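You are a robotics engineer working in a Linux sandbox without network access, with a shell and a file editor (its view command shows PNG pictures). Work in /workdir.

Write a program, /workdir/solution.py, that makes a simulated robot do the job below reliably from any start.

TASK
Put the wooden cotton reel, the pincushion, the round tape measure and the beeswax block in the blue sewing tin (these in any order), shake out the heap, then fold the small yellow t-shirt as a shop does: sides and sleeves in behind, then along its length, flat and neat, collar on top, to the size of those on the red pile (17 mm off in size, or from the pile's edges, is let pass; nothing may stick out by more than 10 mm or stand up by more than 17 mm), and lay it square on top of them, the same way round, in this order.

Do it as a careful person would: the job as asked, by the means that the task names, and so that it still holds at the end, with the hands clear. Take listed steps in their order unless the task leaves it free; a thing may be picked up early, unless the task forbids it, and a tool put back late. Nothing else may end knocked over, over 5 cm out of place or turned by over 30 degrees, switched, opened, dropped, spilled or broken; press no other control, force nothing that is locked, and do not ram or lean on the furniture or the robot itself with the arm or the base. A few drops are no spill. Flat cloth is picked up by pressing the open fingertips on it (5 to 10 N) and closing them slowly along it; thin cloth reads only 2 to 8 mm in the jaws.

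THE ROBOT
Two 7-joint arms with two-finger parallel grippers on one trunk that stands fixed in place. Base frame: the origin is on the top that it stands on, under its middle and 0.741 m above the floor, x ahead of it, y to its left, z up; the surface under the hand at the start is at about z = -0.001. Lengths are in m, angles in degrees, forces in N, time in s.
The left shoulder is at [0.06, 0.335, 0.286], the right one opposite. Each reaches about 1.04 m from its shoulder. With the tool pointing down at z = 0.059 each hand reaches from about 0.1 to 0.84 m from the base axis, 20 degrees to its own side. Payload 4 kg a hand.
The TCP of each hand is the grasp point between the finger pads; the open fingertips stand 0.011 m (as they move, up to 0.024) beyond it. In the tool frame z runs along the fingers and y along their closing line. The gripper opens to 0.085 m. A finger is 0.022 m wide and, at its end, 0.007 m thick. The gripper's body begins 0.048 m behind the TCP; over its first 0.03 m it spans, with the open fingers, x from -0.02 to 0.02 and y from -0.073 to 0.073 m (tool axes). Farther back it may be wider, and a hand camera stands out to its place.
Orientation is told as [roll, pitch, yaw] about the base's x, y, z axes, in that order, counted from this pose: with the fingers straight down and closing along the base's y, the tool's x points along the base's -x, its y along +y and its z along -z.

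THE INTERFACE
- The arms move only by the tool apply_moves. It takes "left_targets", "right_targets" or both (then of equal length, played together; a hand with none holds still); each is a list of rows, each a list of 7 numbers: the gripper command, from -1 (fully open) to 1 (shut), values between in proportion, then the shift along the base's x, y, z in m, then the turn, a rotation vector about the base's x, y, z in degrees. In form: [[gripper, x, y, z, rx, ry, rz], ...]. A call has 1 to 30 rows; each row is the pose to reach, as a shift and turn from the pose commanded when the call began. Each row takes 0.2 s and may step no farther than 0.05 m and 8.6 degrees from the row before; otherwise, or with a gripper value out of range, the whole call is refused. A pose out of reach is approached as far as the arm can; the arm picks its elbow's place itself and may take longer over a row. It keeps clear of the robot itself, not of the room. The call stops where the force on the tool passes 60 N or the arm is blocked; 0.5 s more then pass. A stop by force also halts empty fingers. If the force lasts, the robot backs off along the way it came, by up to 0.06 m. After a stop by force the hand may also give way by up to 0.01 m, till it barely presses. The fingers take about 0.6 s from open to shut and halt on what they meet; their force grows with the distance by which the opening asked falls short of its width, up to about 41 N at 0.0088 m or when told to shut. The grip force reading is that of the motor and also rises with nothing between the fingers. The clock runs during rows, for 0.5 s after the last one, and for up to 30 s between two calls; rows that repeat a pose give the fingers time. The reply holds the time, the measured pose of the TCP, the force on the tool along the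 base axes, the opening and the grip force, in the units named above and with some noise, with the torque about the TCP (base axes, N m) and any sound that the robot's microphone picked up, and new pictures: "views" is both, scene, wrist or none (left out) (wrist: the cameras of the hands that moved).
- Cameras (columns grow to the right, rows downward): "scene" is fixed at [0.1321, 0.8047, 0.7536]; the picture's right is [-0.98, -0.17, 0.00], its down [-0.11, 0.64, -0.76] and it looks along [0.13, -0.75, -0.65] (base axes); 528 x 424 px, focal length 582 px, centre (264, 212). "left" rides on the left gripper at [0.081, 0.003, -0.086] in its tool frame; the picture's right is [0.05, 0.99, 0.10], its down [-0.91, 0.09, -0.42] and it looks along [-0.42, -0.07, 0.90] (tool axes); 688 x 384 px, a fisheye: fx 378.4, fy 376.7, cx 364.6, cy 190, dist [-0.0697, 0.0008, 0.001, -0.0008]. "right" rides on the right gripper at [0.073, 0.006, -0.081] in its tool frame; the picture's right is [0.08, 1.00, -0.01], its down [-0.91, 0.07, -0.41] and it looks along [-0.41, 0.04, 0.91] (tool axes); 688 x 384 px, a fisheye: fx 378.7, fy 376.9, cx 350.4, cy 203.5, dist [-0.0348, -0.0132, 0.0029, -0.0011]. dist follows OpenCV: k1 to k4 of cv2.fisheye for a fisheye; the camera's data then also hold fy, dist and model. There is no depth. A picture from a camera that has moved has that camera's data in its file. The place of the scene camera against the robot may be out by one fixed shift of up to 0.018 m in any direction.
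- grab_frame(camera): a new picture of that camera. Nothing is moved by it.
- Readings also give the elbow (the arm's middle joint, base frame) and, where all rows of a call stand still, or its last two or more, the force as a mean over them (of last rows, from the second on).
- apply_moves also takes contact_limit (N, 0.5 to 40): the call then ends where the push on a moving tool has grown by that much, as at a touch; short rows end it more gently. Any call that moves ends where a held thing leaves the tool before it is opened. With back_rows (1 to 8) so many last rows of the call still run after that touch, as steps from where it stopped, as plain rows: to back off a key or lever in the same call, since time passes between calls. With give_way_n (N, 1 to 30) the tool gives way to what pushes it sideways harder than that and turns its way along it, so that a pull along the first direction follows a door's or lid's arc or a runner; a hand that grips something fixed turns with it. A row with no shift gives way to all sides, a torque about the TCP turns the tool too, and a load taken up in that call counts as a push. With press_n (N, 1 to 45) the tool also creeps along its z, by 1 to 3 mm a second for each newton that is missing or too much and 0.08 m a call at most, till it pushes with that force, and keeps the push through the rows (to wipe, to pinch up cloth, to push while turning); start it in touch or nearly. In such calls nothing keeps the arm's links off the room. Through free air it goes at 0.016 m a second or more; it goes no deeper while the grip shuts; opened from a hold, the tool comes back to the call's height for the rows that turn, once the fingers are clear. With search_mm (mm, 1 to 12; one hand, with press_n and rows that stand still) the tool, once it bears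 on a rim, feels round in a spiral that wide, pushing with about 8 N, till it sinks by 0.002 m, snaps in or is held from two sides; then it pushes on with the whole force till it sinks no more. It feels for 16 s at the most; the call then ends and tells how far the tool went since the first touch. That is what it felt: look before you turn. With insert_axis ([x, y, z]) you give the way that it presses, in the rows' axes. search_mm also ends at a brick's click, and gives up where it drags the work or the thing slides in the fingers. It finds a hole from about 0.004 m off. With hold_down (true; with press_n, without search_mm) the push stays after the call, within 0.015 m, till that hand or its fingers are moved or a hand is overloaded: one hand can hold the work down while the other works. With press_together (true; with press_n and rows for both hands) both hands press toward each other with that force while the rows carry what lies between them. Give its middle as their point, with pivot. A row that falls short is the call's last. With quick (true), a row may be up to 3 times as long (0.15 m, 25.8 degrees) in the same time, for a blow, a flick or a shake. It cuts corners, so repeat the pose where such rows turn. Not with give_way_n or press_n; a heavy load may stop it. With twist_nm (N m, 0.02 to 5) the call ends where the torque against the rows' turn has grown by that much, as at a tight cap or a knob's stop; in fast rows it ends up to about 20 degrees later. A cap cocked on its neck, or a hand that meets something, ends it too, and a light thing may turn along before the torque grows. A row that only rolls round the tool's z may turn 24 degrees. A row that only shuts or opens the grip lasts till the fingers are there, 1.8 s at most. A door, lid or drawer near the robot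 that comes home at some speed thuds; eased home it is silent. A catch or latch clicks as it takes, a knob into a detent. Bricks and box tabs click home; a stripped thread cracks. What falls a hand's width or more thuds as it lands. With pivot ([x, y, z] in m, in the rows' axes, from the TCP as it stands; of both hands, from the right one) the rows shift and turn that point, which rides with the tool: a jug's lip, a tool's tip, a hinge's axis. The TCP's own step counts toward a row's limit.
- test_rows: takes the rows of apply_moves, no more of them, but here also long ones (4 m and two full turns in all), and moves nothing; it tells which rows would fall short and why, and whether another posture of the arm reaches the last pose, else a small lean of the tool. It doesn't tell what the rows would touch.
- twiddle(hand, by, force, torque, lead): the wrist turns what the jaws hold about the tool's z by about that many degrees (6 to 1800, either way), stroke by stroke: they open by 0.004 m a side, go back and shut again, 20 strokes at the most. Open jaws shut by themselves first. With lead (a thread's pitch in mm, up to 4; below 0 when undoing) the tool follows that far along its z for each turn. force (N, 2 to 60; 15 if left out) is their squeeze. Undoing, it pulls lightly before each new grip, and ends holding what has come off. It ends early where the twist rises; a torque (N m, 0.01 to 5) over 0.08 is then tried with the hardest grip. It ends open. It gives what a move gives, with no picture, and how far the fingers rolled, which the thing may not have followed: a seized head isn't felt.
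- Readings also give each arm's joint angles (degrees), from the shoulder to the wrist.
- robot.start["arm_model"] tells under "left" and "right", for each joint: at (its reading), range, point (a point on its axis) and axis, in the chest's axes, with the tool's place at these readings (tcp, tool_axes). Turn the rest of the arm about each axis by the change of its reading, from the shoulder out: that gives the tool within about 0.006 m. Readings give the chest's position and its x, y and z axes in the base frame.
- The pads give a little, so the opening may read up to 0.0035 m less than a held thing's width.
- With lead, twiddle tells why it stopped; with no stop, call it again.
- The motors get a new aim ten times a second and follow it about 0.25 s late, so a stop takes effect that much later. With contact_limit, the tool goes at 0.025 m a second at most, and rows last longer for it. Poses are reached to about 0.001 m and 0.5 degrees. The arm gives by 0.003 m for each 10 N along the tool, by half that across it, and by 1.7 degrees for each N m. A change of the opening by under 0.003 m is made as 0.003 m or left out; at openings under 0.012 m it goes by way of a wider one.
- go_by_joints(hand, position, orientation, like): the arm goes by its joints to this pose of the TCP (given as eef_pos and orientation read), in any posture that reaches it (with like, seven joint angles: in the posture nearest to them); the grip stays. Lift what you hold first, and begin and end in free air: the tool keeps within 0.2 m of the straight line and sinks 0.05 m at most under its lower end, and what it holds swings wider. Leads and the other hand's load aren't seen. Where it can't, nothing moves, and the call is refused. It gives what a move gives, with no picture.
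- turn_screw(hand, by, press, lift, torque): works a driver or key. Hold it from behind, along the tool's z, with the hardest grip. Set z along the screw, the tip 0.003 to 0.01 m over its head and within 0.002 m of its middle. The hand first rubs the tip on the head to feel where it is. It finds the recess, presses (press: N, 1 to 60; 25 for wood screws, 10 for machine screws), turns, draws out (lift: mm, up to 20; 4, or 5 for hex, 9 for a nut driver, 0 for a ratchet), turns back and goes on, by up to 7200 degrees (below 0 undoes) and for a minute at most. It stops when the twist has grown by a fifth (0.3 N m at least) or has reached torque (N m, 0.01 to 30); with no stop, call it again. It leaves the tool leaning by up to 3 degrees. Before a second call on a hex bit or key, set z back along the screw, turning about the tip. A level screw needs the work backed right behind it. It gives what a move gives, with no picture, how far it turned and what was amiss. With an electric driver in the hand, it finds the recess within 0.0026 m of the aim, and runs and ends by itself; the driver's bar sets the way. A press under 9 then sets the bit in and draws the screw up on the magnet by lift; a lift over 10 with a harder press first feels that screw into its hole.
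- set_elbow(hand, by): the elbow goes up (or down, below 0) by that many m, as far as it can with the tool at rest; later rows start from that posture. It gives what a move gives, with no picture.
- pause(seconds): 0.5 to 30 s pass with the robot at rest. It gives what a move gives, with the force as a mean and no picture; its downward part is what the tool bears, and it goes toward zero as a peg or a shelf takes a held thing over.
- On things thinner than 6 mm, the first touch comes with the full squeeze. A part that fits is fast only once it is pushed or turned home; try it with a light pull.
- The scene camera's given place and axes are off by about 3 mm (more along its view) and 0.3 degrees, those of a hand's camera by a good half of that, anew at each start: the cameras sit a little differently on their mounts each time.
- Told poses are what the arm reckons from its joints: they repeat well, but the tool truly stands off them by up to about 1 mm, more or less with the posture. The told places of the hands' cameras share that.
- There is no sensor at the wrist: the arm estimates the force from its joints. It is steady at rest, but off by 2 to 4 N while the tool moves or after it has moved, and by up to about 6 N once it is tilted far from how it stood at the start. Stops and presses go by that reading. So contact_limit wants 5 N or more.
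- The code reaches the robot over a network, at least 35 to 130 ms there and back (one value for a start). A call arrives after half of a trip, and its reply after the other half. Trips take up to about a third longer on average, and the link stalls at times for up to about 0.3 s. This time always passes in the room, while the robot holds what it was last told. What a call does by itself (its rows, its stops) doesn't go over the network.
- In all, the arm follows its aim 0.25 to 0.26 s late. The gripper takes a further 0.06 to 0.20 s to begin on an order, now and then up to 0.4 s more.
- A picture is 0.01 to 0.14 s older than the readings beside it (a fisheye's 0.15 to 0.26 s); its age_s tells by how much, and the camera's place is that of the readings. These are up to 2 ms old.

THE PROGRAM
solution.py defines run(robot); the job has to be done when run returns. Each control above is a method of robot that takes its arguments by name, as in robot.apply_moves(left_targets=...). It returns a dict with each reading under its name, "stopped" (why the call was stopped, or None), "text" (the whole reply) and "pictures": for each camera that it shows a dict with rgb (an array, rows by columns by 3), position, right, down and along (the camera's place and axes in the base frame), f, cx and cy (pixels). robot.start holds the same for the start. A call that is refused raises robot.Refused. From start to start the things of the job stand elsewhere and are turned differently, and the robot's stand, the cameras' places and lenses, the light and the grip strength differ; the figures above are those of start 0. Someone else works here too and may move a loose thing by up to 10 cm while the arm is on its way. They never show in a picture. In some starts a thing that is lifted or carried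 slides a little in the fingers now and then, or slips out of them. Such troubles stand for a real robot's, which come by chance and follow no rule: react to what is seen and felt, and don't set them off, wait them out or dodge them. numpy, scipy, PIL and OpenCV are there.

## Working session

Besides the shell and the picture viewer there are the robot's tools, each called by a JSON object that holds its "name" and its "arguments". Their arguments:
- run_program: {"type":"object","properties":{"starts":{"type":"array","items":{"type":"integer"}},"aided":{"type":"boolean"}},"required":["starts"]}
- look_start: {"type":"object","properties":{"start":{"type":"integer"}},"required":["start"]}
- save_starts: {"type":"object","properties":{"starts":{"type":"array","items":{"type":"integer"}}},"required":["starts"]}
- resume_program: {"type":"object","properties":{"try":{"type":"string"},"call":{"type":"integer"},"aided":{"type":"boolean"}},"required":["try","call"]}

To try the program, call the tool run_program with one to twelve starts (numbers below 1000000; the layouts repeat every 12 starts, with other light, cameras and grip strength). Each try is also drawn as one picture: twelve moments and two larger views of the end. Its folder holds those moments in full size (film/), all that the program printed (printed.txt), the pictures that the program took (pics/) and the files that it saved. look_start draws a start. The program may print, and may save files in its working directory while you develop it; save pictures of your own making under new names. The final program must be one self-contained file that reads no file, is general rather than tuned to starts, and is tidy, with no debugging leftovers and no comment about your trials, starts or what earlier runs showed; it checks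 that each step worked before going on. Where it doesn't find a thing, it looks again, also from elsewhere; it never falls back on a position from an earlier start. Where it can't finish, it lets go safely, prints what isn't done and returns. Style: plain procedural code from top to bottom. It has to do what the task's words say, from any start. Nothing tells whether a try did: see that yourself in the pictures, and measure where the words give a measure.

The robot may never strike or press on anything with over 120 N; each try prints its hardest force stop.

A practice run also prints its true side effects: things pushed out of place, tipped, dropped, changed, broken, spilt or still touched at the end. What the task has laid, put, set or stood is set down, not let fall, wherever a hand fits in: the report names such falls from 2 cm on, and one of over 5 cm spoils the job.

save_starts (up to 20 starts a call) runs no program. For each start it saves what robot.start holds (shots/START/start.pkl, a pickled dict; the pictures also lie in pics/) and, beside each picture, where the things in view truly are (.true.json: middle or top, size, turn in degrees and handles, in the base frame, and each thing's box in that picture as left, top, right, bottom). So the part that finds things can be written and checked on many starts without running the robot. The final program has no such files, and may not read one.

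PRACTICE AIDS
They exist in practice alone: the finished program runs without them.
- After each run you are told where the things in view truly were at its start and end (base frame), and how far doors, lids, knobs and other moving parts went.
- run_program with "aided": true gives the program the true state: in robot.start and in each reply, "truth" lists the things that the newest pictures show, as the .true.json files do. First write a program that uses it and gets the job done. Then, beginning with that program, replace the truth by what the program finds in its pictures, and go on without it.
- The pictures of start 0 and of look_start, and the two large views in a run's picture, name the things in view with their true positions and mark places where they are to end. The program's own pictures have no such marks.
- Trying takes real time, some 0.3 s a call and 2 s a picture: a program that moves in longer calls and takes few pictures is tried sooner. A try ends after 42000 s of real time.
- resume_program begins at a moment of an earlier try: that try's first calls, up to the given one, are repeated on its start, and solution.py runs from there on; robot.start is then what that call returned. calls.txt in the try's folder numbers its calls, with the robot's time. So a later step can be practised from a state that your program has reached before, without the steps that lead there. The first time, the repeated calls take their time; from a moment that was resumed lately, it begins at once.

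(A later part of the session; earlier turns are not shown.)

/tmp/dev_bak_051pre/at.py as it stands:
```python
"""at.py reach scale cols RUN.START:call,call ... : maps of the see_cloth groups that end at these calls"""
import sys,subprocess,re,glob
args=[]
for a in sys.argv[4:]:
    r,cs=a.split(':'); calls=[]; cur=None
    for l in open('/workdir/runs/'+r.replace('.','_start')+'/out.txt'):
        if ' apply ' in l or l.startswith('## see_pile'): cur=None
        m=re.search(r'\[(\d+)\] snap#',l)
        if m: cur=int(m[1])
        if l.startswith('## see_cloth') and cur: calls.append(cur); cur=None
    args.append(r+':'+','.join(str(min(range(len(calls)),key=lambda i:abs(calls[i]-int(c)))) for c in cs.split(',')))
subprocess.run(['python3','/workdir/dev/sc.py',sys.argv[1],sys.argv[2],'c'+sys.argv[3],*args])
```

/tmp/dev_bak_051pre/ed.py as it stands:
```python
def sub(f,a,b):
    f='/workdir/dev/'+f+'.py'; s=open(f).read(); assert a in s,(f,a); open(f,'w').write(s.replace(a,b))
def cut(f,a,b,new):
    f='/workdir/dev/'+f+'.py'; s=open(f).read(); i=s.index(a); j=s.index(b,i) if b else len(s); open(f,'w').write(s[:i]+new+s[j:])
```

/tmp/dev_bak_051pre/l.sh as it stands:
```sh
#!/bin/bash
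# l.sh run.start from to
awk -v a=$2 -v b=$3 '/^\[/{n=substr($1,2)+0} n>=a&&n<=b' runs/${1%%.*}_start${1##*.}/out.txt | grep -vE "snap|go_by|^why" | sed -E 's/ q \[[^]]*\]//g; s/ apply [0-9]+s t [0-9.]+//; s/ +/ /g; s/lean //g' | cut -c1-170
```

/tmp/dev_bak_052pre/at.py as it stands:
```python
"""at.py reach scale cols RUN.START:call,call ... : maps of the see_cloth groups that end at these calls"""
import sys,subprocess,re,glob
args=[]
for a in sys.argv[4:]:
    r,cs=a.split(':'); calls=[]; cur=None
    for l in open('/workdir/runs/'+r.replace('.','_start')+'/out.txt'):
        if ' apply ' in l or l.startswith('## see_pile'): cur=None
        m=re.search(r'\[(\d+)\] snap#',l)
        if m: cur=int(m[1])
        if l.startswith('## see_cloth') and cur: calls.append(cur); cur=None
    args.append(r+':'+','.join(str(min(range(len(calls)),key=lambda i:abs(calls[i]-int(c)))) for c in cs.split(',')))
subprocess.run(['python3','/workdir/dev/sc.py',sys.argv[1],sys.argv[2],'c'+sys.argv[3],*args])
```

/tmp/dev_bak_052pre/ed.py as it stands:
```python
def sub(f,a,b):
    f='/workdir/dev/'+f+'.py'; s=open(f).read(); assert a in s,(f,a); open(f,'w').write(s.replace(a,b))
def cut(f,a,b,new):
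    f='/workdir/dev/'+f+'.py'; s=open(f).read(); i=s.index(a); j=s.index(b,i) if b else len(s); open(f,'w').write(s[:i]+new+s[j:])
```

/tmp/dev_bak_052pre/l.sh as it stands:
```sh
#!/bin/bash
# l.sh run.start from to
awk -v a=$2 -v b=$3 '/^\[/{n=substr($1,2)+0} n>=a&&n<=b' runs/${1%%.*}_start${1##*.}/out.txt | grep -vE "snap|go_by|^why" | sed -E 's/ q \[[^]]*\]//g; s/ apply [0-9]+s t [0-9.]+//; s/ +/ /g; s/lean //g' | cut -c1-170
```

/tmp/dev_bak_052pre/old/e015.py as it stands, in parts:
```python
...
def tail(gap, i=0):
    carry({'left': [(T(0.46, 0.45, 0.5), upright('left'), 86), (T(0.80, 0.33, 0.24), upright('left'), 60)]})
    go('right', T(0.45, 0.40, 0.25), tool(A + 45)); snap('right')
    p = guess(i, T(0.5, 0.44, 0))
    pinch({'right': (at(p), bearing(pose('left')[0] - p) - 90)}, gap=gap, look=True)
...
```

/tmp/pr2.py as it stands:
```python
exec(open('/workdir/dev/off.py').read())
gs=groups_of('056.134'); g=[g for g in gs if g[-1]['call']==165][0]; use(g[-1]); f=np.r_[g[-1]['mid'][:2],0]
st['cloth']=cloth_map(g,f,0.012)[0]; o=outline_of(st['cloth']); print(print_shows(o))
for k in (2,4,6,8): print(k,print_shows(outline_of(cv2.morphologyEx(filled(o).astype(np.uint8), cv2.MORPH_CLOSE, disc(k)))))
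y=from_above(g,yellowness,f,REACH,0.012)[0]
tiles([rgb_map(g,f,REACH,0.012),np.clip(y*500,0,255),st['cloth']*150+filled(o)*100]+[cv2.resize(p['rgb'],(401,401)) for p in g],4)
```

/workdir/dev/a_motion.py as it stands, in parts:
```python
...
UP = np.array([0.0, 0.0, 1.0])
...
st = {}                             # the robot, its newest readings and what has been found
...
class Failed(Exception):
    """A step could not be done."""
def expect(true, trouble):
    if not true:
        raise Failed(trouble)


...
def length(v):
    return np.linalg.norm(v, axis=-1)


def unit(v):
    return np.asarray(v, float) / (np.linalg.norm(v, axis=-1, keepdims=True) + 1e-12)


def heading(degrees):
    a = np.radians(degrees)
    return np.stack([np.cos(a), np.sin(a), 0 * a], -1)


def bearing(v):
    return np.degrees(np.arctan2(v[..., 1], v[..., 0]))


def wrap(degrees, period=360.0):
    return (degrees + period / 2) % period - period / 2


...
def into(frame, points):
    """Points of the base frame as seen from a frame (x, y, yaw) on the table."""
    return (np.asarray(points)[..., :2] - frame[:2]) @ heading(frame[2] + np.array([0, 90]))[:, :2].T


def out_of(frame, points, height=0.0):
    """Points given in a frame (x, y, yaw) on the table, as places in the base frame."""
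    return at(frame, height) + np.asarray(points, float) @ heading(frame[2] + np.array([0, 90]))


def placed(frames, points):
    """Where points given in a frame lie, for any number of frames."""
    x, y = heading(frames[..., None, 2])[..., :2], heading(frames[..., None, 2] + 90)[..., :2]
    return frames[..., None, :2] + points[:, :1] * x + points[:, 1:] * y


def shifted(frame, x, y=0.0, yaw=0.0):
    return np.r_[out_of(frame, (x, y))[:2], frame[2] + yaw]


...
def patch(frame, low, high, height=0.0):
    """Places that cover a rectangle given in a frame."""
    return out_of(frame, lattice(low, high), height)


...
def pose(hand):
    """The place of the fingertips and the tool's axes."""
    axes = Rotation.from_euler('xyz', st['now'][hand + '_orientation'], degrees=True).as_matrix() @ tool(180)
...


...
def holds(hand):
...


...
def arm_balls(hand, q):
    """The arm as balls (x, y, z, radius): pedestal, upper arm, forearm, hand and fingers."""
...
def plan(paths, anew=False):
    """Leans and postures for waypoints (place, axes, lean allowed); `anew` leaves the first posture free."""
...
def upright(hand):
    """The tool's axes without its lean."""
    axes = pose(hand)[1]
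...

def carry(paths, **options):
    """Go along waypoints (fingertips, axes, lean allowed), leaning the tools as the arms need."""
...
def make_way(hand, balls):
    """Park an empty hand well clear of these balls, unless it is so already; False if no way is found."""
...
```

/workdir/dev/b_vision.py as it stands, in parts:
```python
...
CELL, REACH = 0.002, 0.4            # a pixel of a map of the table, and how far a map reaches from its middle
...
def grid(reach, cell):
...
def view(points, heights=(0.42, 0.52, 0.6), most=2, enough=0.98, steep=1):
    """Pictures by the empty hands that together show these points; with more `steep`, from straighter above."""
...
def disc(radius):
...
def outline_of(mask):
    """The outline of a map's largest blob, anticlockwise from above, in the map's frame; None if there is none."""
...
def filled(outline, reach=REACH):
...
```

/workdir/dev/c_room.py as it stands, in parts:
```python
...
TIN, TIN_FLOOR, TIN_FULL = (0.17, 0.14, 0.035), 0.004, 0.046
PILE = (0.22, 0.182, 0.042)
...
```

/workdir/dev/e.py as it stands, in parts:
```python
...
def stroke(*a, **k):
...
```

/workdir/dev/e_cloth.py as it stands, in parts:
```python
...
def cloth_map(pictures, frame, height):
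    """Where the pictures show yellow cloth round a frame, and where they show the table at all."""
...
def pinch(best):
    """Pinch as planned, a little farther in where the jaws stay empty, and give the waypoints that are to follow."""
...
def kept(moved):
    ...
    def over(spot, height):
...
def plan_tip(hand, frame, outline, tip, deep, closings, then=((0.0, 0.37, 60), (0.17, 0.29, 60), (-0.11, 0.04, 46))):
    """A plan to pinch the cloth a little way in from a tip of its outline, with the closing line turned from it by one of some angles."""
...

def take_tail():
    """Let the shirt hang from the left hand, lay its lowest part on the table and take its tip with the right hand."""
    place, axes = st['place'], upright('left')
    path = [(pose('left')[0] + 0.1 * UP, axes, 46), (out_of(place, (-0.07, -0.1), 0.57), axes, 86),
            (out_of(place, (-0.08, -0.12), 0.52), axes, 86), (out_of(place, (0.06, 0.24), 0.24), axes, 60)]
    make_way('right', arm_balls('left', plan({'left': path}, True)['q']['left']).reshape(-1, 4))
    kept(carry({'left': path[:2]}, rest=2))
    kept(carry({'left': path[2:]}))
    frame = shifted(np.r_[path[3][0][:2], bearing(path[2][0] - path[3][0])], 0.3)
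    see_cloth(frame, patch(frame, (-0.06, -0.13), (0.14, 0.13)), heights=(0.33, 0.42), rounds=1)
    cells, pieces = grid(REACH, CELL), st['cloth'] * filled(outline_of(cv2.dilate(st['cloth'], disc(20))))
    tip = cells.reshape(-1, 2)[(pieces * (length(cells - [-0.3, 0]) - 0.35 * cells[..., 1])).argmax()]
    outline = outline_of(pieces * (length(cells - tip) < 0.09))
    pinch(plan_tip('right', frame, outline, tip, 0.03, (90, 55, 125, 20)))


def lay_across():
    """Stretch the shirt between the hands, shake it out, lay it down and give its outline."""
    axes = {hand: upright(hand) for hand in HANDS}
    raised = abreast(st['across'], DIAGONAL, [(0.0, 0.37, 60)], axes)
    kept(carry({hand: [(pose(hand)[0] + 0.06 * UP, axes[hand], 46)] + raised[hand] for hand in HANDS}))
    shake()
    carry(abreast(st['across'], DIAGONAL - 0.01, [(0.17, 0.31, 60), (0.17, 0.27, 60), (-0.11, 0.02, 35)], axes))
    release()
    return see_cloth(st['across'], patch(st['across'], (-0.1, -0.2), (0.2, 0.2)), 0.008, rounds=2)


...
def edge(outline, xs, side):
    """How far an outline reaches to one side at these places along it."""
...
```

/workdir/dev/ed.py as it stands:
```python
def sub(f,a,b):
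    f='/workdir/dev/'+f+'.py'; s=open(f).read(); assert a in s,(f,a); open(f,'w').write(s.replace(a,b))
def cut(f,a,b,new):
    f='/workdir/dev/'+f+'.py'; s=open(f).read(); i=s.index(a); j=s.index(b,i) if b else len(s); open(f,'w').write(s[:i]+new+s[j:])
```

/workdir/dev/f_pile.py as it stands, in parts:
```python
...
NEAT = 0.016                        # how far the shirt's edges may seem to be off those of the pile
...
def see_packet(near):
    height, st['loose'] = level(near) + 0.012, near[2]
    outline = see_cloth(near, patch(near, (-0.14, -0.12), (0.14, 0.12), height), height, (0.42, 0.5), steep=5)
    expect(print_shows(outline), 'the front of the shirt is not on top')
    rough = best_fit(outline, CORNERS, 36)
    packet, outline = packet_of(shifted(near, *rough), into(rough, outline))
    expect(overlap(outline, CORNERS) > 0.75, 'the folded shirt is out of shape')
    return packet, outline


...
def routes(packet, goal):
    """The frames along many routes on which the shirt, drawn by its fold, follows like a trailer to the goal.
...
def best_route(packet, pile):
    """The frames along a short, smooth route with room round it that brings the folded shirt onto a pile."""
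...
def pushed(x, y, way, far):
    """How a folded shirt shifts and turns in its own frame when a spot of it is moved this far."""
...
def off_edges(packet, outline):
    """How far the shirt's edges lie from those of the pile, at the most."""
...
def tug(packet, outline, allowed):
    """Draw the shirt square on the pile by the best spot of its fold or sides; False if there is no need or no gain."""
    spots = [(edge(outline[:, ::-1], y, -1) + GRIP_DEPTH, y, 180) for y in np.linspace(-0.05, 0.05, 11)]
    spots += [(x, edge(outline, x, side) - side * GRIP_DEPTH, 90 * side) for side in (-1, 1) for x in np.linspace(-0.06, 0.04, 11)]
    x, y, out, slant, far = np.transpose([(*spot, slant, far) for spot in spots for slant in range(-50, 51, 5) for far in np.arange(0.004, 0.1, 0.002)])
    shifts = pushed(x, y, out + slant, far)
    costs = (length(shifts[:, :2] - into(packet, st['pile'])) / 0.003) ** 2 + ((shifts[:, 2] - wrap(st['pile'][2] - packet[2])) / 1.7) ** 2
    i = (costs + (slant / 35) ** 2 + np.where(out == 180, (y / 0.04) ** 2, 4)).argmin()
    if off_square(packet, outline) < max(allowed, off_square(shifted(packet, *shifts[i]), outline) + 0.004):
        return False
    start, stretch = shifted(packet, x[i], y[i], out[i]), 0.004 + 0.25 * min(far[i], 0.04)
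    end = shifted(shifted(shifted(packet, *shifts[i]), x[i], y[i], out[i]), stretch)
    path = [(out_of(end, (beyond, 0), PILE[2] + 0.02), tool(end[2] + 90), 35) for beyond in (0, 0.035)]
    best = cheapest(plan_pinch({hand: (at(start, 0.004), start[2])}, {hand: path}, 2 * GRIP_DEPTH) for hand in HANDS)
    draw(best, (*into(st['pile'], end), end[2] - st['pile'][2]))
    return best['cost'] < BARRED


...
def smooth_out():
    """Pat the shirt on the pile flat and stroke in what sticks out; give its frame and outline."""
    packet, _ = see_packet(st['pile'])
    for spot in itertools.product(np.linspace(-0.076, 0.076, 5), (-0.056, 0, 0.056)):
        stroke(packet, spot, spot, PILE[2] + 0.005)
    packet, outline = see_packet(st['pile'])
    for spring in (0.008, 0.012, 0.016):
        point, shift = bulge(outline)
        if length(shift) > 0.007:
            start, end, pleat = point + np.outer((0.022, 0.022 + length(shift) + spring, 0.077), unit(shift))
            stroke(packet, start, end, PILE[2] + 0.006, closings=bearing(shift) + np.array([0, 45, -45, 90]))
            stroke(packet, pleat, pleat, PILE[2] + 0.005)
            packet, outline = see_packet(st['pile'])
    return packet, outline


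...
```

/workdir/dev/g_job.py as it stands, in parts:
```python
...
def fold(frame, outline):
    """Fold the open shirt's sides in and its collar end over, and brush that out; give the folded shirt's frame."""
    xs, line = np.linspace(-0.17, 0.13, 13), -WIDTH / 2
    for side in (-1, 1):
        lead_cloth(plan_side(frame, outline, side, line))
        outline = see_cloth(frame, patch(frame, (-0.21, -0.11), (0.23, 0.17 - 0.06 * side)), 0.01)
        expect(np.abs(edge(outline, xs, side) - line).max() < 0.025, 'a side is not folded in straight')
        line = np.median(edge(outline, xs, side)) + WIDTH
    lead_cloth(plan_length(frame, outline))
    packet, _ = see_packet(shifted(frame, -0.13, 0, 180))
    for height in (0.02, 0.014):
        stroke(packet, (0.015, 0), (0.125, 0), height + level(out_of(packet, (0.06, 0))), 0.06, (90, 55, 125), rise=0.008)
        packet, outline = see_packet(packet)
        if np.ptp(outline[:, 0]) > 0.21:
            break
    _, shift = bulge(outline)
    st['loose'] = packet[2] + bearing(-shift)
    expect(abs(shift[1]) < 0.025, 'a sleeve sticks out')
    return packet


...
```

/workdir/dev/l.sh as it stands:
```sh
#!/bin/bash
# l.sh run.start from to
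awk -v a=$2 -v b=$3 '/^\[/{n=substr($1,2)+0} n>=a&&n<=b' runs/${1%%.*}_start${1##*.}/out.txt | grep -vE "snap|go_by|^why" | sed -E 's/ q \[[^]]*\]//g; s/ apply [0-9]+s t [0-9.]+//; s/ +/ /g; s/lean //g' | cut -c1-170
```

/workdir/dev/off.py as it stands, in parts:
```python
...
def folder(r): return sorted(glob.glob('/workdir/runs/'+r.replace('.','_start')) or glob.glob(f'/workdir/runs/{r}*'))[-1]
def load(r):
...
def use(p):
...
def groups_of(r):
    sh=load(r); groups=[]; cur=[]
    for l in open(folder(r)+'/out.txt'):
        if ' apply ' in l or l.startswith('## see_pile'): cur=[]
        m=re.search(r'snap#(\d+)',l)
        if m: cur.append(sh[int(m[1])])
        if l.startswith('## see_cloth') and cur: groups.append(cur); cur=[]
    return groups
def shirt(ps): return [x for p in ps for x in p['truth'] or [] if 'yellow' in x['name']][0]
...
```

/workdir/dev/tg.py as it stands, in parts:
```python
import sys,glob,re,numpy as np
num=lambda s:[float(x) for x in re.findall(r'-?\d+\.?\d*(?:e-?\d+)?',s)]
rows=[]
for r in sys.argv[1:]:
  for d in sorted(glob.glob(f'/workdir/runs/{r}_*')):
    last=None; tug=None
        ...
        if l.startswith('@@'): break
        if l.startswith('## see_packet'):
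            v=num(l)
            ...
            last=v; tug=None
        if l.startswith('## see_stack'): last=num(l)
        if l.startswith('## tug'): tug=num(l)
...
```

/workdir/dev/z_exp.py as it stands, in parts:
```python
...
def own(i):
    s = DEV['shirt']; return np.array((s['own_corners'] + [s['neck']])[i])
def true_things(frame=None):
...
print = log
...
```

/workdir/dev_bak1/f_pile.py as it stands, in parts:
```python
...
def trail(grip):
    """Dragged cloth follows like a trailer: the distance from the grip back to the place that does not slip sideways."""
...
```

View /workdir/pics/a.png

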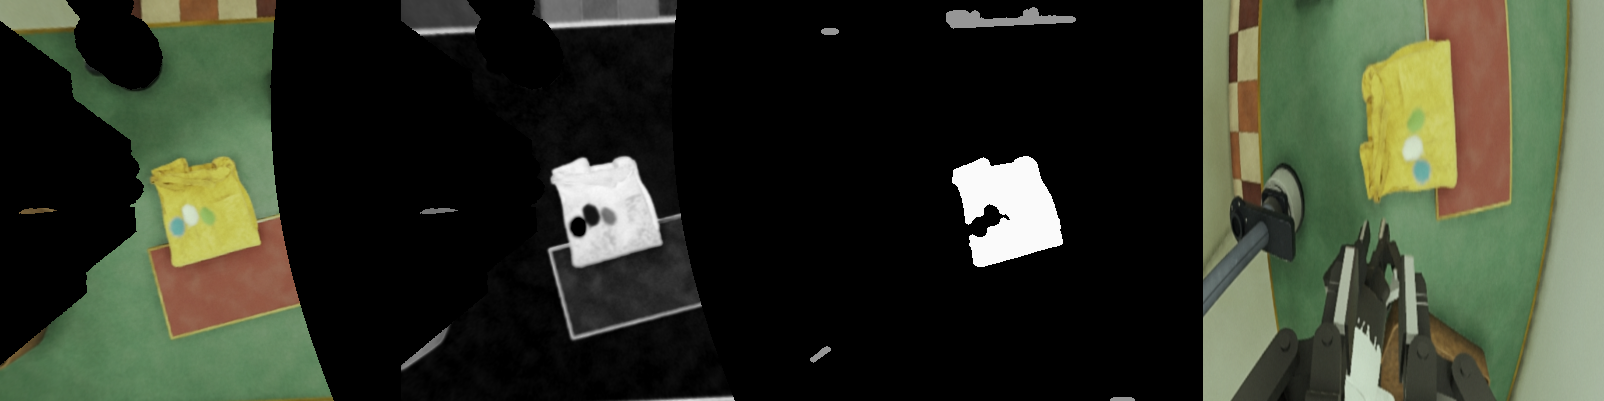

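```bash
cd /workdir && sed -i 's/(2,4,6,8)/(10,12,15)/' /tmp/pr2.py && python3 /tmp/pr2.py; python3 dev/tg.py 052 055 056 > /tmp/tg.txt; cat > /tmp/fit.py <<'E'
exec(open('/workdir/dev/off.py').read())
st['table_z']=0
from scipy.optimize import least_squares
L=open('/tmp/tg.txt').read().split('FOLD\n')[1].strip().split('\n')
D=np.array([[float(x) for x in re.findall(r'-?\d+',l.split(' at ')[1])] for l in L])
def pred(p,d):
    global DRAG_RADIUS
    DRAG_RADIUS=p[0]/1000
    before=np.r_[d[4:6]/1000,d[6]]
    g=into(before,d[:2]/1000)+[0.02,0]; e=into(before,d[2:4]/1000)
    v=e-g; far=length(v); loss=p[1]/1000+p[2]*min(far,0.054)
    v=np.array([min(v[0]+loss,-1e-4),v[1]*p[3]])
    c=np.array([p[4]/1000,0])
    s=pushed(*np.transpose([[*(g-c),bearing(v),length(v)]]))[0]
    a=shifted(shifted(shifted(before,*c),*s),*-c); return np.r_[a[:2]*1000,a[2]]
res=lambda p:np.array([pred(p,d)-d[9:12] for d in D])
p0=[58,3.2,0.2,1,0]
r=res(p0); print(r.mean(0),r.std(0), 'achieved',D[:,9:12].mean(0),D[:,9:12].std(0))
for free in ([0],[0,3],[0,4],[0,1,2,3,4]):
    def full(x): p=np.array(p0,float); p[free]=x; return p
    s=least_squares(lambda x:(res(full(x))/[3,3,1.7]).ravel(),np.array(p0,float)[free]+0.1,loss='soft_l1'); r=res(full(s.x)); print(full(s.x),r.mean(0),r.std(0))
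E
python3 /tmp/fit.py
```

```text
False
10 True
12 True
15 True
[-3.433  0.442 -0.605] [6.345 3.641 1.982] achieved [ 3.479 -1.396  0.812] [6.158 4.751 2.233]
[52.588  3.2    0.2    1.     0.   ] [-3.318  0.505 -0.541] [6.317 3.62  2.004]
[46.503  3.2    0.2    0.71   0.   ] [-3.207  0.443 -0.285] [6.214 3.534 1.837]
[ 70.608   3.2     0.2     1.    -19.767] [-3.188  0.812 -0.305] [6.224 3.889 1.854]
[ 61.432  10.296   0.105   0.738 -14.343] [-0.63   0.514 -0.26 ] [6.163 3.464 1.767]
```

```bash
cd /workdir && cat > dev/pu.py <<'E'
exec(open('/workdir/dev/off.py').read())
num=lambda s:[float(x) for x in re.findall(r'-?\d+\.?\d*(?:e-?\d+)?',s)]
def state(g):
    red=[t for p in g for t in p['truth'] or [] if 'red t' in t['name'] and t['centre'][2]-st['table_z']>0.02]
    if not red: return None
    pile=np.r_[red[-1]['centre'][:2],st['pile'][2]+wrap(red[-1]['yaw']+90-st['pile'][2],180)]
    use(g[-1]); o=outline_of(cloth_map(g,pile,0.054)[0]); s=shirt(g)
    return pile,o,into(pile,np.array(s['centre'])),into(pile,np.array(s['own_corners'][:2]).mean(0))
for r in sys.argv[1:]:
    gs={g[-1]['call']:g for g in groups_of(r)}; last=None; spot=None; did=False
    for l in open(folder(r)+'/out.txt'):
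        if l.startswith('@@'): break
        if l.startswith('## next_push'): spot=num(l)[1:]
        if l.startswith('## push'): did=True
        if l.startswith('## see_packet') and int(l.split()[3]) in gs:
            s=state(gs[int(l.split()[3])])
            if did and spot and last and s and length(last[2])<0.05:
                f=np.array(spot[:3]); over=lambda o:-1000*edge(into(f,o)[:,::-1],0,-1)
                print(r,l.split()[3],spot,f'overhang {over(last[1]):.0f} -> {over(s[1]):.0f}','centre',(1000*last[2]).round(),(1000*s[2]).round(),'hem',(1000*(s[3]-last[3])).round())
            last=s; did=False; spot=None
E
python3 dev/pu.py 055.{120..131} 056.{132..143}
```

```text
055.121 235 [0.075, -0.091, 90.0, 0.054] overhang -9 -> -11 centre [-8.  2.] [-8.  3.] hem [ 0. -1.]
055.121 242 [-0.075, 0.091, -90.0, 0.03] overhang -3 -> -3 centre [-8.  3.] [-8.  3.] hem [-0. -0.]
055.123 224 [0.075, -0.091, 90.0, 0.054] overhang -7 -> -3 centre [-5. -2.] [-5. -3.] hem [ 0. -1.]
055.123 231 [-0.075, 0.091, -110.0, 0.042] overhang -7 -> -7 centre [-5. -3.] [-5. -3.] hem [-0.  1.]
055.124 279 [0.075, -0.091, 90.0, 0.066] overhang -7 -> -9 centre [-3.  1.] [-4. -0.] hem [-1. -0.]
055.124 290 [0.0, 0.091, -110.0, 0.048] overhang -5 -> -5 centre [-4. -0.] [-4.  0.] hem [0. 1.]
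055.124 300 [-0.11, -0.06, 0.0, 0.024] overhang -10 -> -12 centre [-4.  0.] [-4.  0.] hem [ 0. -0.]
055.126 277 [0.075, -0.091, 90.0, 0.066] overhang -3 -> -3 centre [-3.  3.] [-1.  3.] hem [ 1. -0.]
055.126 285 [0.0, 0.091, -90.0, 0.012] overhang -3 -> -5 centre [-1.  3.] [-2.  3.] hem [-1.  0.]
055.126 293 [0.0, 0.091, -90.0, 0.012] overhang -5 -> -5 centre [-2.  3.] [-2.  3.] hem [ 0. -0.]
055.126 301 [-0.075, 0.091, -90.0, 0.042] overhang -3 -> -5 centre [-2.  3.] [-2.  2.] hem [ 0. -1.]
055.127 277 [0.11, 0.06, 160.0, 0.066] overhang 1 -> 3 centre [-6. -5.] [-5. -6.] hem [ 0. -0.]
055.127 286 [-0.11, -0.06, 0.0, 0.066] overhang -6 -> -2 centre [-5. -6.] [-5. -5.] hem [0. 1.]
055.131 313 [0.11, 0.06, 160.0, 0.084] overhang -4 -> -4 centre [-6. -2.] [-6. -3.] hem [1. 0.]
055.131 323 [-0.11, -0.06, 0.0, 0.072] overhang 2 -> -4 centre [-6. -3.] [-6. -2.] hem [-1.  1.]
056.133 361 [-0.11, -0.06, -20.0, 0.072] overhang -8 -> -18 centre [-2. -5.] [-2. -6.] hem [-0. -0.]
056.133 367 [0.11, 0.0, 180.0, 0.048] overhang 10 -> 0 centre [-2. -6.] [-2. -4.] hem [-1. -1.]
056.133 374 [0.075, -0.091, 110.0, 0.036] overhang 6 -> 6 centre [-2. -4.] [-2. -5.] hem [1. 0.]
056.135 247 [-0.11, 0.06, 0.0, 0.024] overhang 18 -> 20 centre [-25.   0.] [-26.   0.] hem [-1. -0.]
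056.135 257 [0.075, -0.091, 70.0, 0.054] overhang 6 -> 15 centre [-26.   0.] [-25.   0.] hem [ 1. -1.]
056.136 247 [0.075, -0.091, 90.0, 0.072] overhang -11 -> -9 centre [-9. -0.] [-9. -0.] hem [-0. -0.]
056.136 258 [-0.075, 0.091, -90.0, 0.03] overhang -13 -> -11 centre [-9. -0.] [-9. -0.] hem [0. 0.]
056.138 278 [-0.075, 0.091, -90.0, 0.024] overhang -7 -> -7 centre [-7. -6.] [-7. -7.] hem [-0. -1.]
056.138 286 [0.075, -0.091, 70.0, 0.09] overhang 15 -> 10 centre [-7. -7.] [-7. -6.] hem [ 1. -1.]
056.138 621 [0.075, -0.091, 90.0, 0.066] overhang 7 -> 7 centre [-1. -8.] [-0. -8.] hem [ 1. -0.]
056.138 628 [-0.075, 0.091, -110.0, 0.054] overhang -11 -> -11 centre [-0. -8.] [-1. -9.] hem [-1.  1.]
056.139 283 [0.11, 0.06, 160.0, 0.066] overhang 3 -> 1 centre [-7. -7.] [-7. -8.] hem [-0. -1.]
056.139 290 [-0.11, -0.06, 0.0, 0.066] overhang -2 -> -0 centre [-7. -8.] [-6. -6.] hem [ 1. -0.]
056.143 294 [0.11, 0.06, 160.0, 0.078] overhang 7 -> 7 centre [-6. -3.] [-5. -3.] hem [1. 1.]
056.143 303 [-0.11, -0.06, 0.0, 0.066] overhang 4 -> 4 centre [-5. -3.] [-5. -3.] hem [0. 1.]
056.143 311 [-0.11, -0.06, -20.0, 0.018] overhang 5 -> 3 centre [-5. -3.] [-5. -4.] hem [ 0. -2.]
```

```bash
cd /workdir && cat > dev/ax.py <<'E'
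exec(open('/workdir/dev/off.py').read())
num=lambda s:[float(x) for x in re.findall(r'-?\d+\.?\d*(?:e-?\d+)?',s)]
R=[]
for d in [d for r in sys.argv[1:] for d in sorted(glob.glob(f'/workdir/runs/{r}_*'))]:
    s=pickle.load(open(d+'/st.pkl','rb')); s.pop('arm',None); st.update(s); route=None; tin=None
    for l in open(d+'/out.txt'):
        if l.startswith('@@'): break
        if l.startswith('## move_tin') and tin is None: tin=np.array(num(l)[1:]); st['boxes']['tin']=(tin,(*TIN[:2],TIN_FULL))
        if l.startswith('## see_pile'): pile=np.array(num(l)[1:])
        if l.startswith('## see_packet'): last=num(l)
        if l.startswith('Trouble'): route=None
        if l.startswith('## tug') and length(np.array(last[1:3]))>0.15:
            route=best_route(shifted(pile,*last[1:4]),pile)['frames']; route=np.c_[into(pile,route),route[:,2]-route[-1,2]]
        if l.startswith('## see_stack') and route is not None:
            R.append((d[-12:].replace('_start','.'),route,num(l)[1:4])); route=None
pickle.dump(R,open('/tmp/routes.pkl','wb'))
E
python3 dev/ax.py 052 055 056; cat > /tmp/ax2.py <<'E'
exec(open('/workdir/dev/off.py').read())
st['table_z']=0
R=pickle.load(open('/tmp/routes.pkl','rb'))
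def sim(route,L):
    g=placed(route,np.array([(-0.09,0)]))[:,0]; t=np.linspace(0,39,400); g=np.c_[np.interp(t,range(40),g[:,0]),np.interp(t,range(40),g[:,1])]
    a=g[0]+L*heading(route[0,2])[:2]
    for p in g: a=p+L*unit(a-p)
    return bearing(a-g[-1])
def yaw_at(route,back):
    run=np.cumsum(length(np.diff(route[::-1,:2],axis=0,prepend=route[-1:,:2]))); return np.interp(back,run,route[::-1,2])
for n,route,e in sorted(R,key=lambda r:int(r[0].split('.')[1])%12): print(int(n.split('.')[1])%12,n,e,yaw_at(route,[0.05,0.1,0.15,0.2,0.25,0.3,0.4]).round(),round(sim(route,0.16),1))
y=np.array([e[2] for _,_,e in R])
for L in (0.12,0.134,0.15,0.16,0.18): r=y-[sim(route,L) for _,route,_ in R]; print(L,r.mean().round(1),np.sqrt((r**2).mean()).round(1))
E
python3 /tmp/ax2.py
```

```text
0 /052.48 [0.044, -0.006, 1.0] [  0.   0.   0.   0. -10. -26. -59.] -2.3
0 055.120 [0.041, 0.008, 4.0] [ -7.  -7.  -7.  -7.  -7. -21. -64.] -3.2
0 056.132 [0.043, -0.0, 0.0] [-11. -12. -12. -12. -12. -24. -68.] -4.0
1 /052.49 [0.087, 0.06, 16.0] [  0.   0.   0.   0.   0.  -2. -55.] -2.2
1 055.121 [0.036, 0.011, 8.0] [  0.   0.   0.   0.   0.  -3. -55.] -2.2
1 056.133 [0.03, -0.018, -6.0] [  0.   0.   0.   0.   0.  -2. -55.] -2.3
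2 /052.50 [0.05, -0.005, -3.0] [ -9.  -9.  -9.  -9. -21. -38. -70.] -3.9
2 /052.50 [0.042, 0.005, 0.0] [-11. -22. -24. -24. -24. -33. -76.] -5.0
2 055.122 [0.041, -0.01, -2.0] [  0.   0.   0.   0. -13. -35. -78.] -2.8
2 056.134 [0.052, -0.013, -5.0] [  0.   0.   0.   0. -13. -35. -78.] -2.8
3 /052.51 [0.039, -0.007, -3.0] [ -3.  -3.  -3.  -3.  -5. -26. -69.] -3.1
3 055.123 [0.034, -0.012, -4.0] [  1.   1.   1.   1.   1. -16. -59.] -2.1
3 056.135 [0.036, -0.023, -12.0] [  0.   0.   0.   0. -13. -35. -78.] -3.0
4 /052.64 [0.045, -0.001, 3.0] [   0.    0.    0.    0.  -21.  -56. -115.] -4.1
4 055.124 [0.042, -0.011, -2.0] [  0.   0.   0.   0. -17. -44. -99.] -3.7
4 056.136 [0.043, 0.006, -1.0] [  0.   0.   0.   0. -17. -44. -99.] -3.8
5 /052.53 [0.036, -0.017, -5.0] [  0.   0.   0.   0. -10. -26. -59.] -2.4
5 055.125 [0.044, -0.004, -2.0] [  0.   0.   0.   0. -10. -26. -59.] -2.4
5 056.137 [0.039, -0.015, -5.0] [  0.   0.   0.   0. -10. -26. -59.] -2.4
6 /052.54 [0.028, -0.007, -2.0] [-10. -10. -10. -10. -11. -27. -70.] -3.9
6 /052.54 [0.093, 0.006, -8.0] [ -3.  -3.  -3.  -3.  -3. -22. -57.] -1.7
6 055.126 [0.041, -0.021, -6.0] [  0.   0.   0.   0.  -1. -18. -62.] -2.3
6 056.138 [0.028, -0.028, -15.0] [  0.   0.   0.   0.   0.  -2. -43.] -1.8
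6 056.138 [0.03, -0.016, -8.0] [  0.   0.   0.   0.   0.  -1. -43.] -1.8
7 055.127 [0.034, -0.0, 3.0] [-15. -16. -16. -16. -16. -20. -74.] -4.6
7 056.139 [0.028, -0.005, -4.0] [-16. -19. -19. -19. -19. -25. -80.] -4.9
8 052.116 [0.036, 0.008, 6.0] [  0.   0.   0.   0. -13. -35. -78.] -3.0
8 055.128 [0.035, 0.011, 6.0] [  0.   0.   0.   0. -13. -35. -78.] -3.0
8 056.140 [0.041, -0.01, -4.0] [  0.   0.   0.   0. -13. -35. -78.] -2.8
9 /052.57 [0.048, -0.014, -7.0] [  0.   0.   0.   0. -13. -35. -78.] -2.7
9 055.129 [0.032, -0.011, -4.0] [  0.   0.   0.   0. -13. -35. -78.] -2.8
9 056.141 [0.05, -0.011, -5.0] [  0.   0.   0.   0. -13. -35. -78.] -2.7
10 /052.58 [0.046, 0.0, 0.0] [  0.   0.   0.  -0. -13. -35. -78.] -2.8
10 055.130 [0.04, -0.0, -1.0] [  0.   0.   0.   0. -13. -35. -78.] -2.9
10 056.142 [0.038, -0.012, -4.0] [  0.   0.   0.   0. -13. -35. -78.] -2.8
11 /052.59 [0.039, 0.009, 10.0] [  0.   0.   0.   0.   0.  -3. -55.] -2.3
11 055.131 [0.042, 0.009, 3.0] [  0.   0.   0.   0.   0.  -1. -43.] -1.8
11 056.143 [0.046, 0.014, 5.0] [ -2.  -2.  -2.  -2.  -2. -11. -65.] -2.8
0.12 -2.3 6.3
0.134 -1.3 6.0
0.15 0.3 6.0
0.16 1.5 6.3
0.18 4.5 7.7
```

```bash
cd /workdir && dev/l.sh 056.138 223 257 | cut -c1-130; dev/l.sh 056.140 229 241 | cut -c1-130; python3 dev/at.py 0.17 1.5 6 056.138:223,233,245 056.140:217,229,241 056.133:299,309,319 056.135:199,214,226
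```

```text
## see_cloth call 223 
## overlap 0.9
## see_packet call 223 (array([ 0.025, -0.022]), -12, array([0.217, 0.18 ]))
## follow_pile call 223 (array([ 0.179, 0.488, 331.751]), array([ 0.003, -0.028]), 323)
## see_stack call 223 (array([ 0.028, -0.028]), -15, array([0.217, 0.18 ]))
## tug [-0.063 0.048] [ -0.105 0.047 177.024]
[225] +1.0 | l [0.147 0.56 0.091] 8 gap 0.0399 F [-0.3, 2.0, 0.7]
[226] +2.3 | l [0.146 0.56 0.05 ] 8 gap 0.0399 F [1.4, -0.1, 1.1]
[227] +3.5 | l [0.16 0.548 0.044] 8 gap 0.0024 F [0.4, 1.4, 5.7]
[228] +1.2 | l [0.108 0.577 0.055] 8 gap 0.0021 F [2.5, 0.8, 0.3]
[229] +0.8 | l [0.109 0.579 0.05 ] 8 gap 0.0021 F [1.3, -0.3, 0.6]
[230] +1.2 | l [0.109 0.58 0.05 ] 8 gap 0.0249 F [1.3, 0.2, 0.7]
[231] +2.3 | l [0.079 0.597 0.158] 8 gap 0.0249 F [0.3, 1.0, -0.8]
## see_cloth call 233 
## overlap 0.92
## see_packet call 233 (array([-0.002, -0.015]), -1, array([0.22 , 0.181]))
## tug [0.01 0.074] [ 0.01 0.078 89.814]
[235] +1.0 | l [0.224 0.548 0.092] 8 gap 0.0405 F [2.2, -0.6, -0.6]
[236] +2.3 | l [0.223 0.548 0.05 ] 8 gap 0.0405 F [1.6, 0.5, 0.2]
[237] +3.0 | l [0.214 0.534 0.044] 8 gap 0.0027 F [2.4, 2.9, 7.0]
[238] +1.0 | l [0.223 0.549 0.055] 9 gap 0.0027 F [2.7, -1.6, 0.1]
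[239] +0.9 | l [0.225 0.552 0.049] 8 gap 0.0027 F [1.7, -1.1, 0.3]
[240] +1.2 | l [0.225 0.552 0.049] 8 gap 0.0249 F [2.0, -0.5, 0.2]
[241] +2.2 | l [0.241 0.584 0.157] 0 gap 0.0249 F [0.2, -0.3, -0.7]
## see_cloth call 245 
## overlap 0.9
## see_packet call 245 (array([ 0.002, -0.01 ]), -1, array([0.223, 0.199]))
## tug [-0.006 0.088] [-0.009 0.084 89.542]
[247] +1.0 | l [0.216 0.568 0.092] 8 gap 0.0399 F [1.0, -0.8, 0.1]
[248] +2.3 | l [0.216 0.568 0.049] 8 gap 0.0399 F [0.0, -0.6, 0.8]
[249] +3.0 | l [0.207 0.554 0.042] 8 gap 0.0021 F [2.7, 4.5, 7.3]
[250] +0.8 | l [0.209 0.564 0.055] 8 gap 0.0021 F [1.1, 0.8, -0.5]
[251] +0.9 | l [0.211 0.567 0.049] 8 gap 0.0021 F [1.4, 0.8, 0.9]
[252] +1.2 | l [0.211 0.568 0.049] 8 gap 0.0249 F [1.4, 1.0, 0.9]
[253] +2.2 | l [0.228 0.597 0.157] 0 gap 0.0249 F [2.2, 1.2, -0.9]
## see_cloth call 257 
## overlap 0.9
## see_packet call 257 (array([ 0.001, -0.011]), -1, array([0.222, 0.199]))
## tug [0.003 0.086] [ 0.001 0.082 89.608]
## see_cloth call 229 
## overlap 0.88
## see_packet call 229 (array([-0.004, -0.011]), -1, array([0.224, 0.179]))
## tug [0.018 0.074] [ 0.02 0.073 89.918]
[231] +0.9 | l [0.332 0.407 0.092] 8 gap 0.04 F [2.0, 0.7, -0.9]
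[232] +2.3 | l [0.331 0.406 0.051] 8 gap 0.04 F [0.7, 0.4, -0.3]
[233] +2.9 | l [0.324 0.391 0.044] 7 gap 0.0032 F [2.0, 4.6, 8.2]
[234] +0.8 | l [0.331 0.402 0.056] 8 gap 0.0032 F [0.8, 0.5, 0.6]
[235] +0.8 | l [0.334 0.405 0.05 ] 8 gap 0.0032 F [0.1, -0.9, 0.0]
[236] +1.0 | l [0.334 0.405 0.05 ] 8 gap 0.0253 F [0.4, -0.6, -0.2]
[237] +2.4 | l [0.348 0.436 0.159] 8 gap 0.0253 F [-0.1, -0.3, 0.2]
## see_cloth call 241 
## overlap 0.88
## see_packet call 241 (array([ 0.002, -0.004]), 0, array([0.226, 0.184]))
```

View /workdir/pics/a.png

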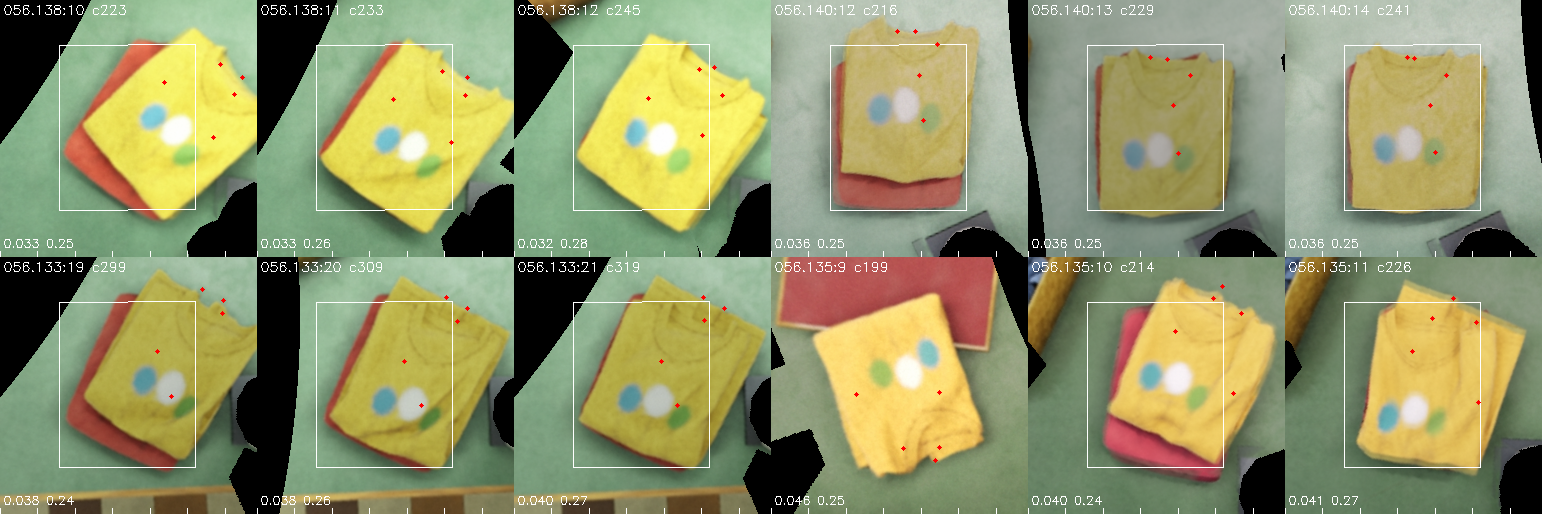

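```bash
cd /workdir && rm -rf /tmp/dev_bak_056 && cp -r dev /tmp/dev_bak_056 && python3 - <<'E'
exec(open('dev/ed.py').read())
sub('g_job',"- line).max() < 0.025, 'a side","- line).max() < 0.033, 'a side")
sub('f_pile',"""(0.42, 0.5), steep=5)
    expect(print_shows""","""(0.42, 0.5), steep=5)
    outline = outline_of(cv2.morphologyEx(filled(outline).astype(np.uint8), cv2.MORPH_CLOSE, disc(14)))     # the print may reach an edge
    expect(print_shows""")
sub('f_pile','''    """Draw the shirt square on the pile by the best spot of its fold or sides; False if there is no need or no gain."""
''','''    """Draw the shirt square on the pile by the best spot of its fold; False if there is no need or no gain.

    Its sides are taken only where it lies far off, since there the upper half may come alone.
    """
    sides = (-1, 1) if off_edges(packet, outline) > NEAT else ()
''')
sub('f_pile',"90 * side) for side in (-1, 1) for x in np.linspace(-0.06, 0.04, 11)]","90 * side) for side in sides for x in np.linspace(-0.06, 0.04, 11)]")
sub('f_pile','''        stroke(packet, spot, spot, PILE[2] + 0.005)
    packet, outline = see_packet(st['pile'])
    for spring''','''        stroke(packet, spot, spot, PILE[2] + 0.005)
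    for spot in itertools.product((0.054, -0.006, -0.066), np.linspace(0.058, -0.058, 5)):
        stroke(packet, spot, spot, PILE[2] + 0.005, closings=(0, 45, 135, 90))
    packet, outline = see_packet(st['pile'])
    for spring''')
cut('e_cloth','def take_tail():','def lay_across():','''def trail(height):
    """Let the shirt hang from the left hand and lay it down till the hand is this high; give a frame along its tail."""
    place, axes = st['place'], upright('left')
    path = [(pose('left')[0] + 0.1 * UP, axes, 46), (out_of(place, (-0.07, -0.1), 0.57), axes, 86),
            (out_of(place, (-0.08, -0.12), 0.52), axes, 86), (out_of(place, (0.06, 0.24), height), axes, 60)]
    make_way('right', arm_balls('left', plan({'left': path}, True)['q']['left']).reshape(-1, 4))
    kept(carry({'left': path[:2]}, rest=2))
    kept(carry({'left': path[2:]}))
    return shifted(np.r_[path[3][0][:2], bearing(path[2][0] - path[3][0])], 0.3)


def take_tail():
    """Take the lowest tip of the hanging shirt with the right hand; a shirt that hangs too short is laid down instead."""
    frame, cells = trail(0.24), grid(REACH, CELL)
    cloth, _ = cloth_map(view(patch(frame, (-0.06, -0.13), (0.14, 0.13)), (0.33, 0.42), enough=0.95), frame, 0.004)
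    cloth *= length(cells) < 0.25
    if cloth[length(cells) < 0.16].sum() * CELL ** 2 < 0.0005:
        st['loose'] = trail(0.05)[2]
        raise Failed('the shirt hangs in a bundle')
    pieces = cloth * filled(outline_of(cv2.dilate(cloth, disc(20))))
    tip = cells.reshape(-1, 2)[(pieces * (length(cells - [-0.3, 0]) - 0.35 * cells[..., 1])).argmax()]
    outline = outline_of(pieces * (length(cells - tip) < 0.09))
    pinch(plan_tip('right', frame, outline, tip, 0.03, (90, 55, 125, 20)))


''')
E
cat > dev/tl.py <<'E'
exec(open('/workdir/dev/off.py').read())
ims=[];names=[]
for r in sys.argv[1:]:
    for g in groups_of(r):
        use(g[-1])
        if holds('left') and pose('left')[0][2]>0.2:
            place=st['place']; a,b=out_of(place,(-0.08,-0.12)),out_of(place,(0.06,0.24)); frame=shifted(np.r_[b[:2],bearing(a-b)],0.3); cells=grid(REACH,CELL)
            old=cloth_map(g,frame,0.004)[0]; tips=[]
            for cloth in (old,old*(length(cells)<0.25)):
                if not cloth.any(): tips.append(None); continue
                pieces = cloth * filled(outline_of(cv2.dilate(cloth, disc(20))))
                tips.append(cells.reshape(-1, 2)[(pieces * (length(cells - [-0.3, 0]) - 0.35 * cells[..., 1])).argmax()])
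            print(r,g[-1]['call'],int(old[length(cells)<0.16].sum()*4),*tips)
E
python3 dev/tl.py 055.{120..131} 056.{132..143} 052.49 052.50 052.79 052.116 | column -c 200
```

```text
bash: column: command not found
Exception ignored on flushing sys.stdout:
BrokenPipeError: [Errno 32] Broken pipe
```

```bash
cd /workdir && python3 dev/tl.py 055.{120..131} 056.{132..143} 052.49 052.50 052.79 052.116 | sed 's/  */ /g; s/0\././g' | paste - - 
```

```text
055.120 104 22388 [ .044 -.082] [ .044 -.082]	055.121 100 24468 [ .02 -.08] [ .02 -.08]
055.122 110 21840 [ .038 -.056] [ .038 -.056]	055.123 95 17740 [ .056 -.08 ] [ .056 -.08 ]
055.124 108 24780 [ .032 -.11 ] [ .032 -.11 ]	055.125 100 22536 [ .036 -.08 ] [ .036 -.08 ]
055.126 107 18184 [ .036 -.09 ] [ .036 -.09 ]	055.127 112 15836 [ .036 -.076] [ .036 -.076]
055.128 107 21868 [ .018 -.096] [ .018 -.096]	055.129 96 26316 [ .042 -.074] [ .042 -.074]
055.130 99 21280 [ .044 -.086] [ .044 -.086]	055.131 129 25232 [ .036 -.088] [ .036 -.088]
056.132 94 24904 [ .078 -.082] [ .078 -.082]	056.133 102 15976 [ .016 -.08 ] [ .016 -.08 ]
056.133 175 16788 [-.018 -.06 ] [-.018 -.06 ]	056.133 202 25044 [ .026 -.088] [ .026 -.088]
056.134 97 23792 [ .026 -.086] [ .026 -.086]	056.134 176 0 [-.374 -.102] [-.24 -.062]
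056.134 208 10932 [-.004 -.114] [-.004 -.114]	056.135 100 26444 [ .058 -.082] [ .058 -.082]
056.135 327 0 [.4 .156] [.044 .19 ]	056.135 343 1820 [.4 .202] [-.094 -.106]
056.135 359 0 [.4 .156] None	056.135 375 10248 [-.022 -.046] [-.022 -.046]
056.136 99 19120 [ .026 -.094] [ .026 -.094]	056.137 116 20400 [ .026 -.096] [ .026 -.096]
056.138 112 16304 [ .028 -.092] [ .028 -.092]	056.138 432 0 [-.4 -.068] None
056.138 464 24264 [ .03 -.054] [ .03 -.054]	056.138 493 25932 [ .03 -.084] [ .03 -.084]
056.139 105 17252 [ .024 -.088] [ .024 -.088]	056.140 102 24928 [ .048 -.076] [ .048 -.076]
056.141 108 27056 [ .088 -.062] [ .088 -.062]	056.142 112 17384 [ .03 -.102] [ .03 -.102]
056.143 107 16344 [ .038 -.09 ] [ .038 -.09 ]	052.49 100 27468 [ .034 -.07 ] [ .034 -.07 ]
052.49 317 3600 [-.092 -.054] [-.092 -.054]	052.49 338 14776 [ . -.014] [ . -.014]
052.49 364 5860 [-.11 -.09] [-.11 -.09]	052.49 386 7140 [-.124 -.124] [-.124 -.124]
052.49 407 21444 [ .03 -.014] [ .03 -.014]	052.49 434 31864 [.06 .03] [.06 .03]
052.49 462 3472 [-.124 -.12 ] [-.124 -.12 ]	052.49 488 26576 [ .02 -.124] [ .02 -.124]
052.49 516 24244 [.078 .028] [.078 .028]	052.50 107 22668 [ .024 -.068] [ .024 -.068]
052.50 289 0 [-.37 -.098] [-.216 -.042]	052.50 366 0 [-.4 -.12] [-.232 -.086]
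052.50 400 14540 [-.046 -.128] [-.046 -.128]	052.50 429 5508 [-.08 -.038] [-.08 -.038]
052.50 458 23356 [ .074 -.006] [ .074 -.006]	052.50 489 24276 [ .072 -.038] [ .072 -.038]
052.50 666 0 [-.37 -.112] [-.238 .05 ]	052.79 107 15168 [ .048 -.068] [ .048 -.068]
052.79 198 8832 [-.052 -.126] [-.052 -.126]	052.79 227 18192 [ .006 -.07 ] [ .006 -.07 ]
052.79 271 11604 [-.036 -.064] [-.036 -.064]	052.79 300 14464 [ .008 -.102] [ .008 -.102]
052.79 329 15192 [ .022 -.006] [ .022 -.006]	052.79 360 5908 [ .02 -.012] [ .02 -.012]
052.79 393 19760 [ .1 -.022] [ .1 -.022]	052.79 471 11588 [-.01 -.082] [-.01 -.082]
052.116 98 24056 [ .036 -.092] [ .036 -.092]	052.116 379 0 [-.278 -.078] [-.244 -.054]
052.116 406 5184 [-.072 -.024] [-.072 -.024]	052.116 432 16996 [-.01 -.046] [-.01 -.046]
052.116 460 19092 [-.066 -.108] [-.066 -.108]	052.116 488 23532 [.056 .002] [.056 .002]
052.116 514 27748 [ .032 -.026] [ .032 -.026]	052.116 540 28348 [ .068 -.028] [ .068 -.028]
052.116 567 24792 [-.086 -.14 ] [-.086 -.14 ]	052.116 597 25272 [ .03 -.074] [ .03 -.074]
```

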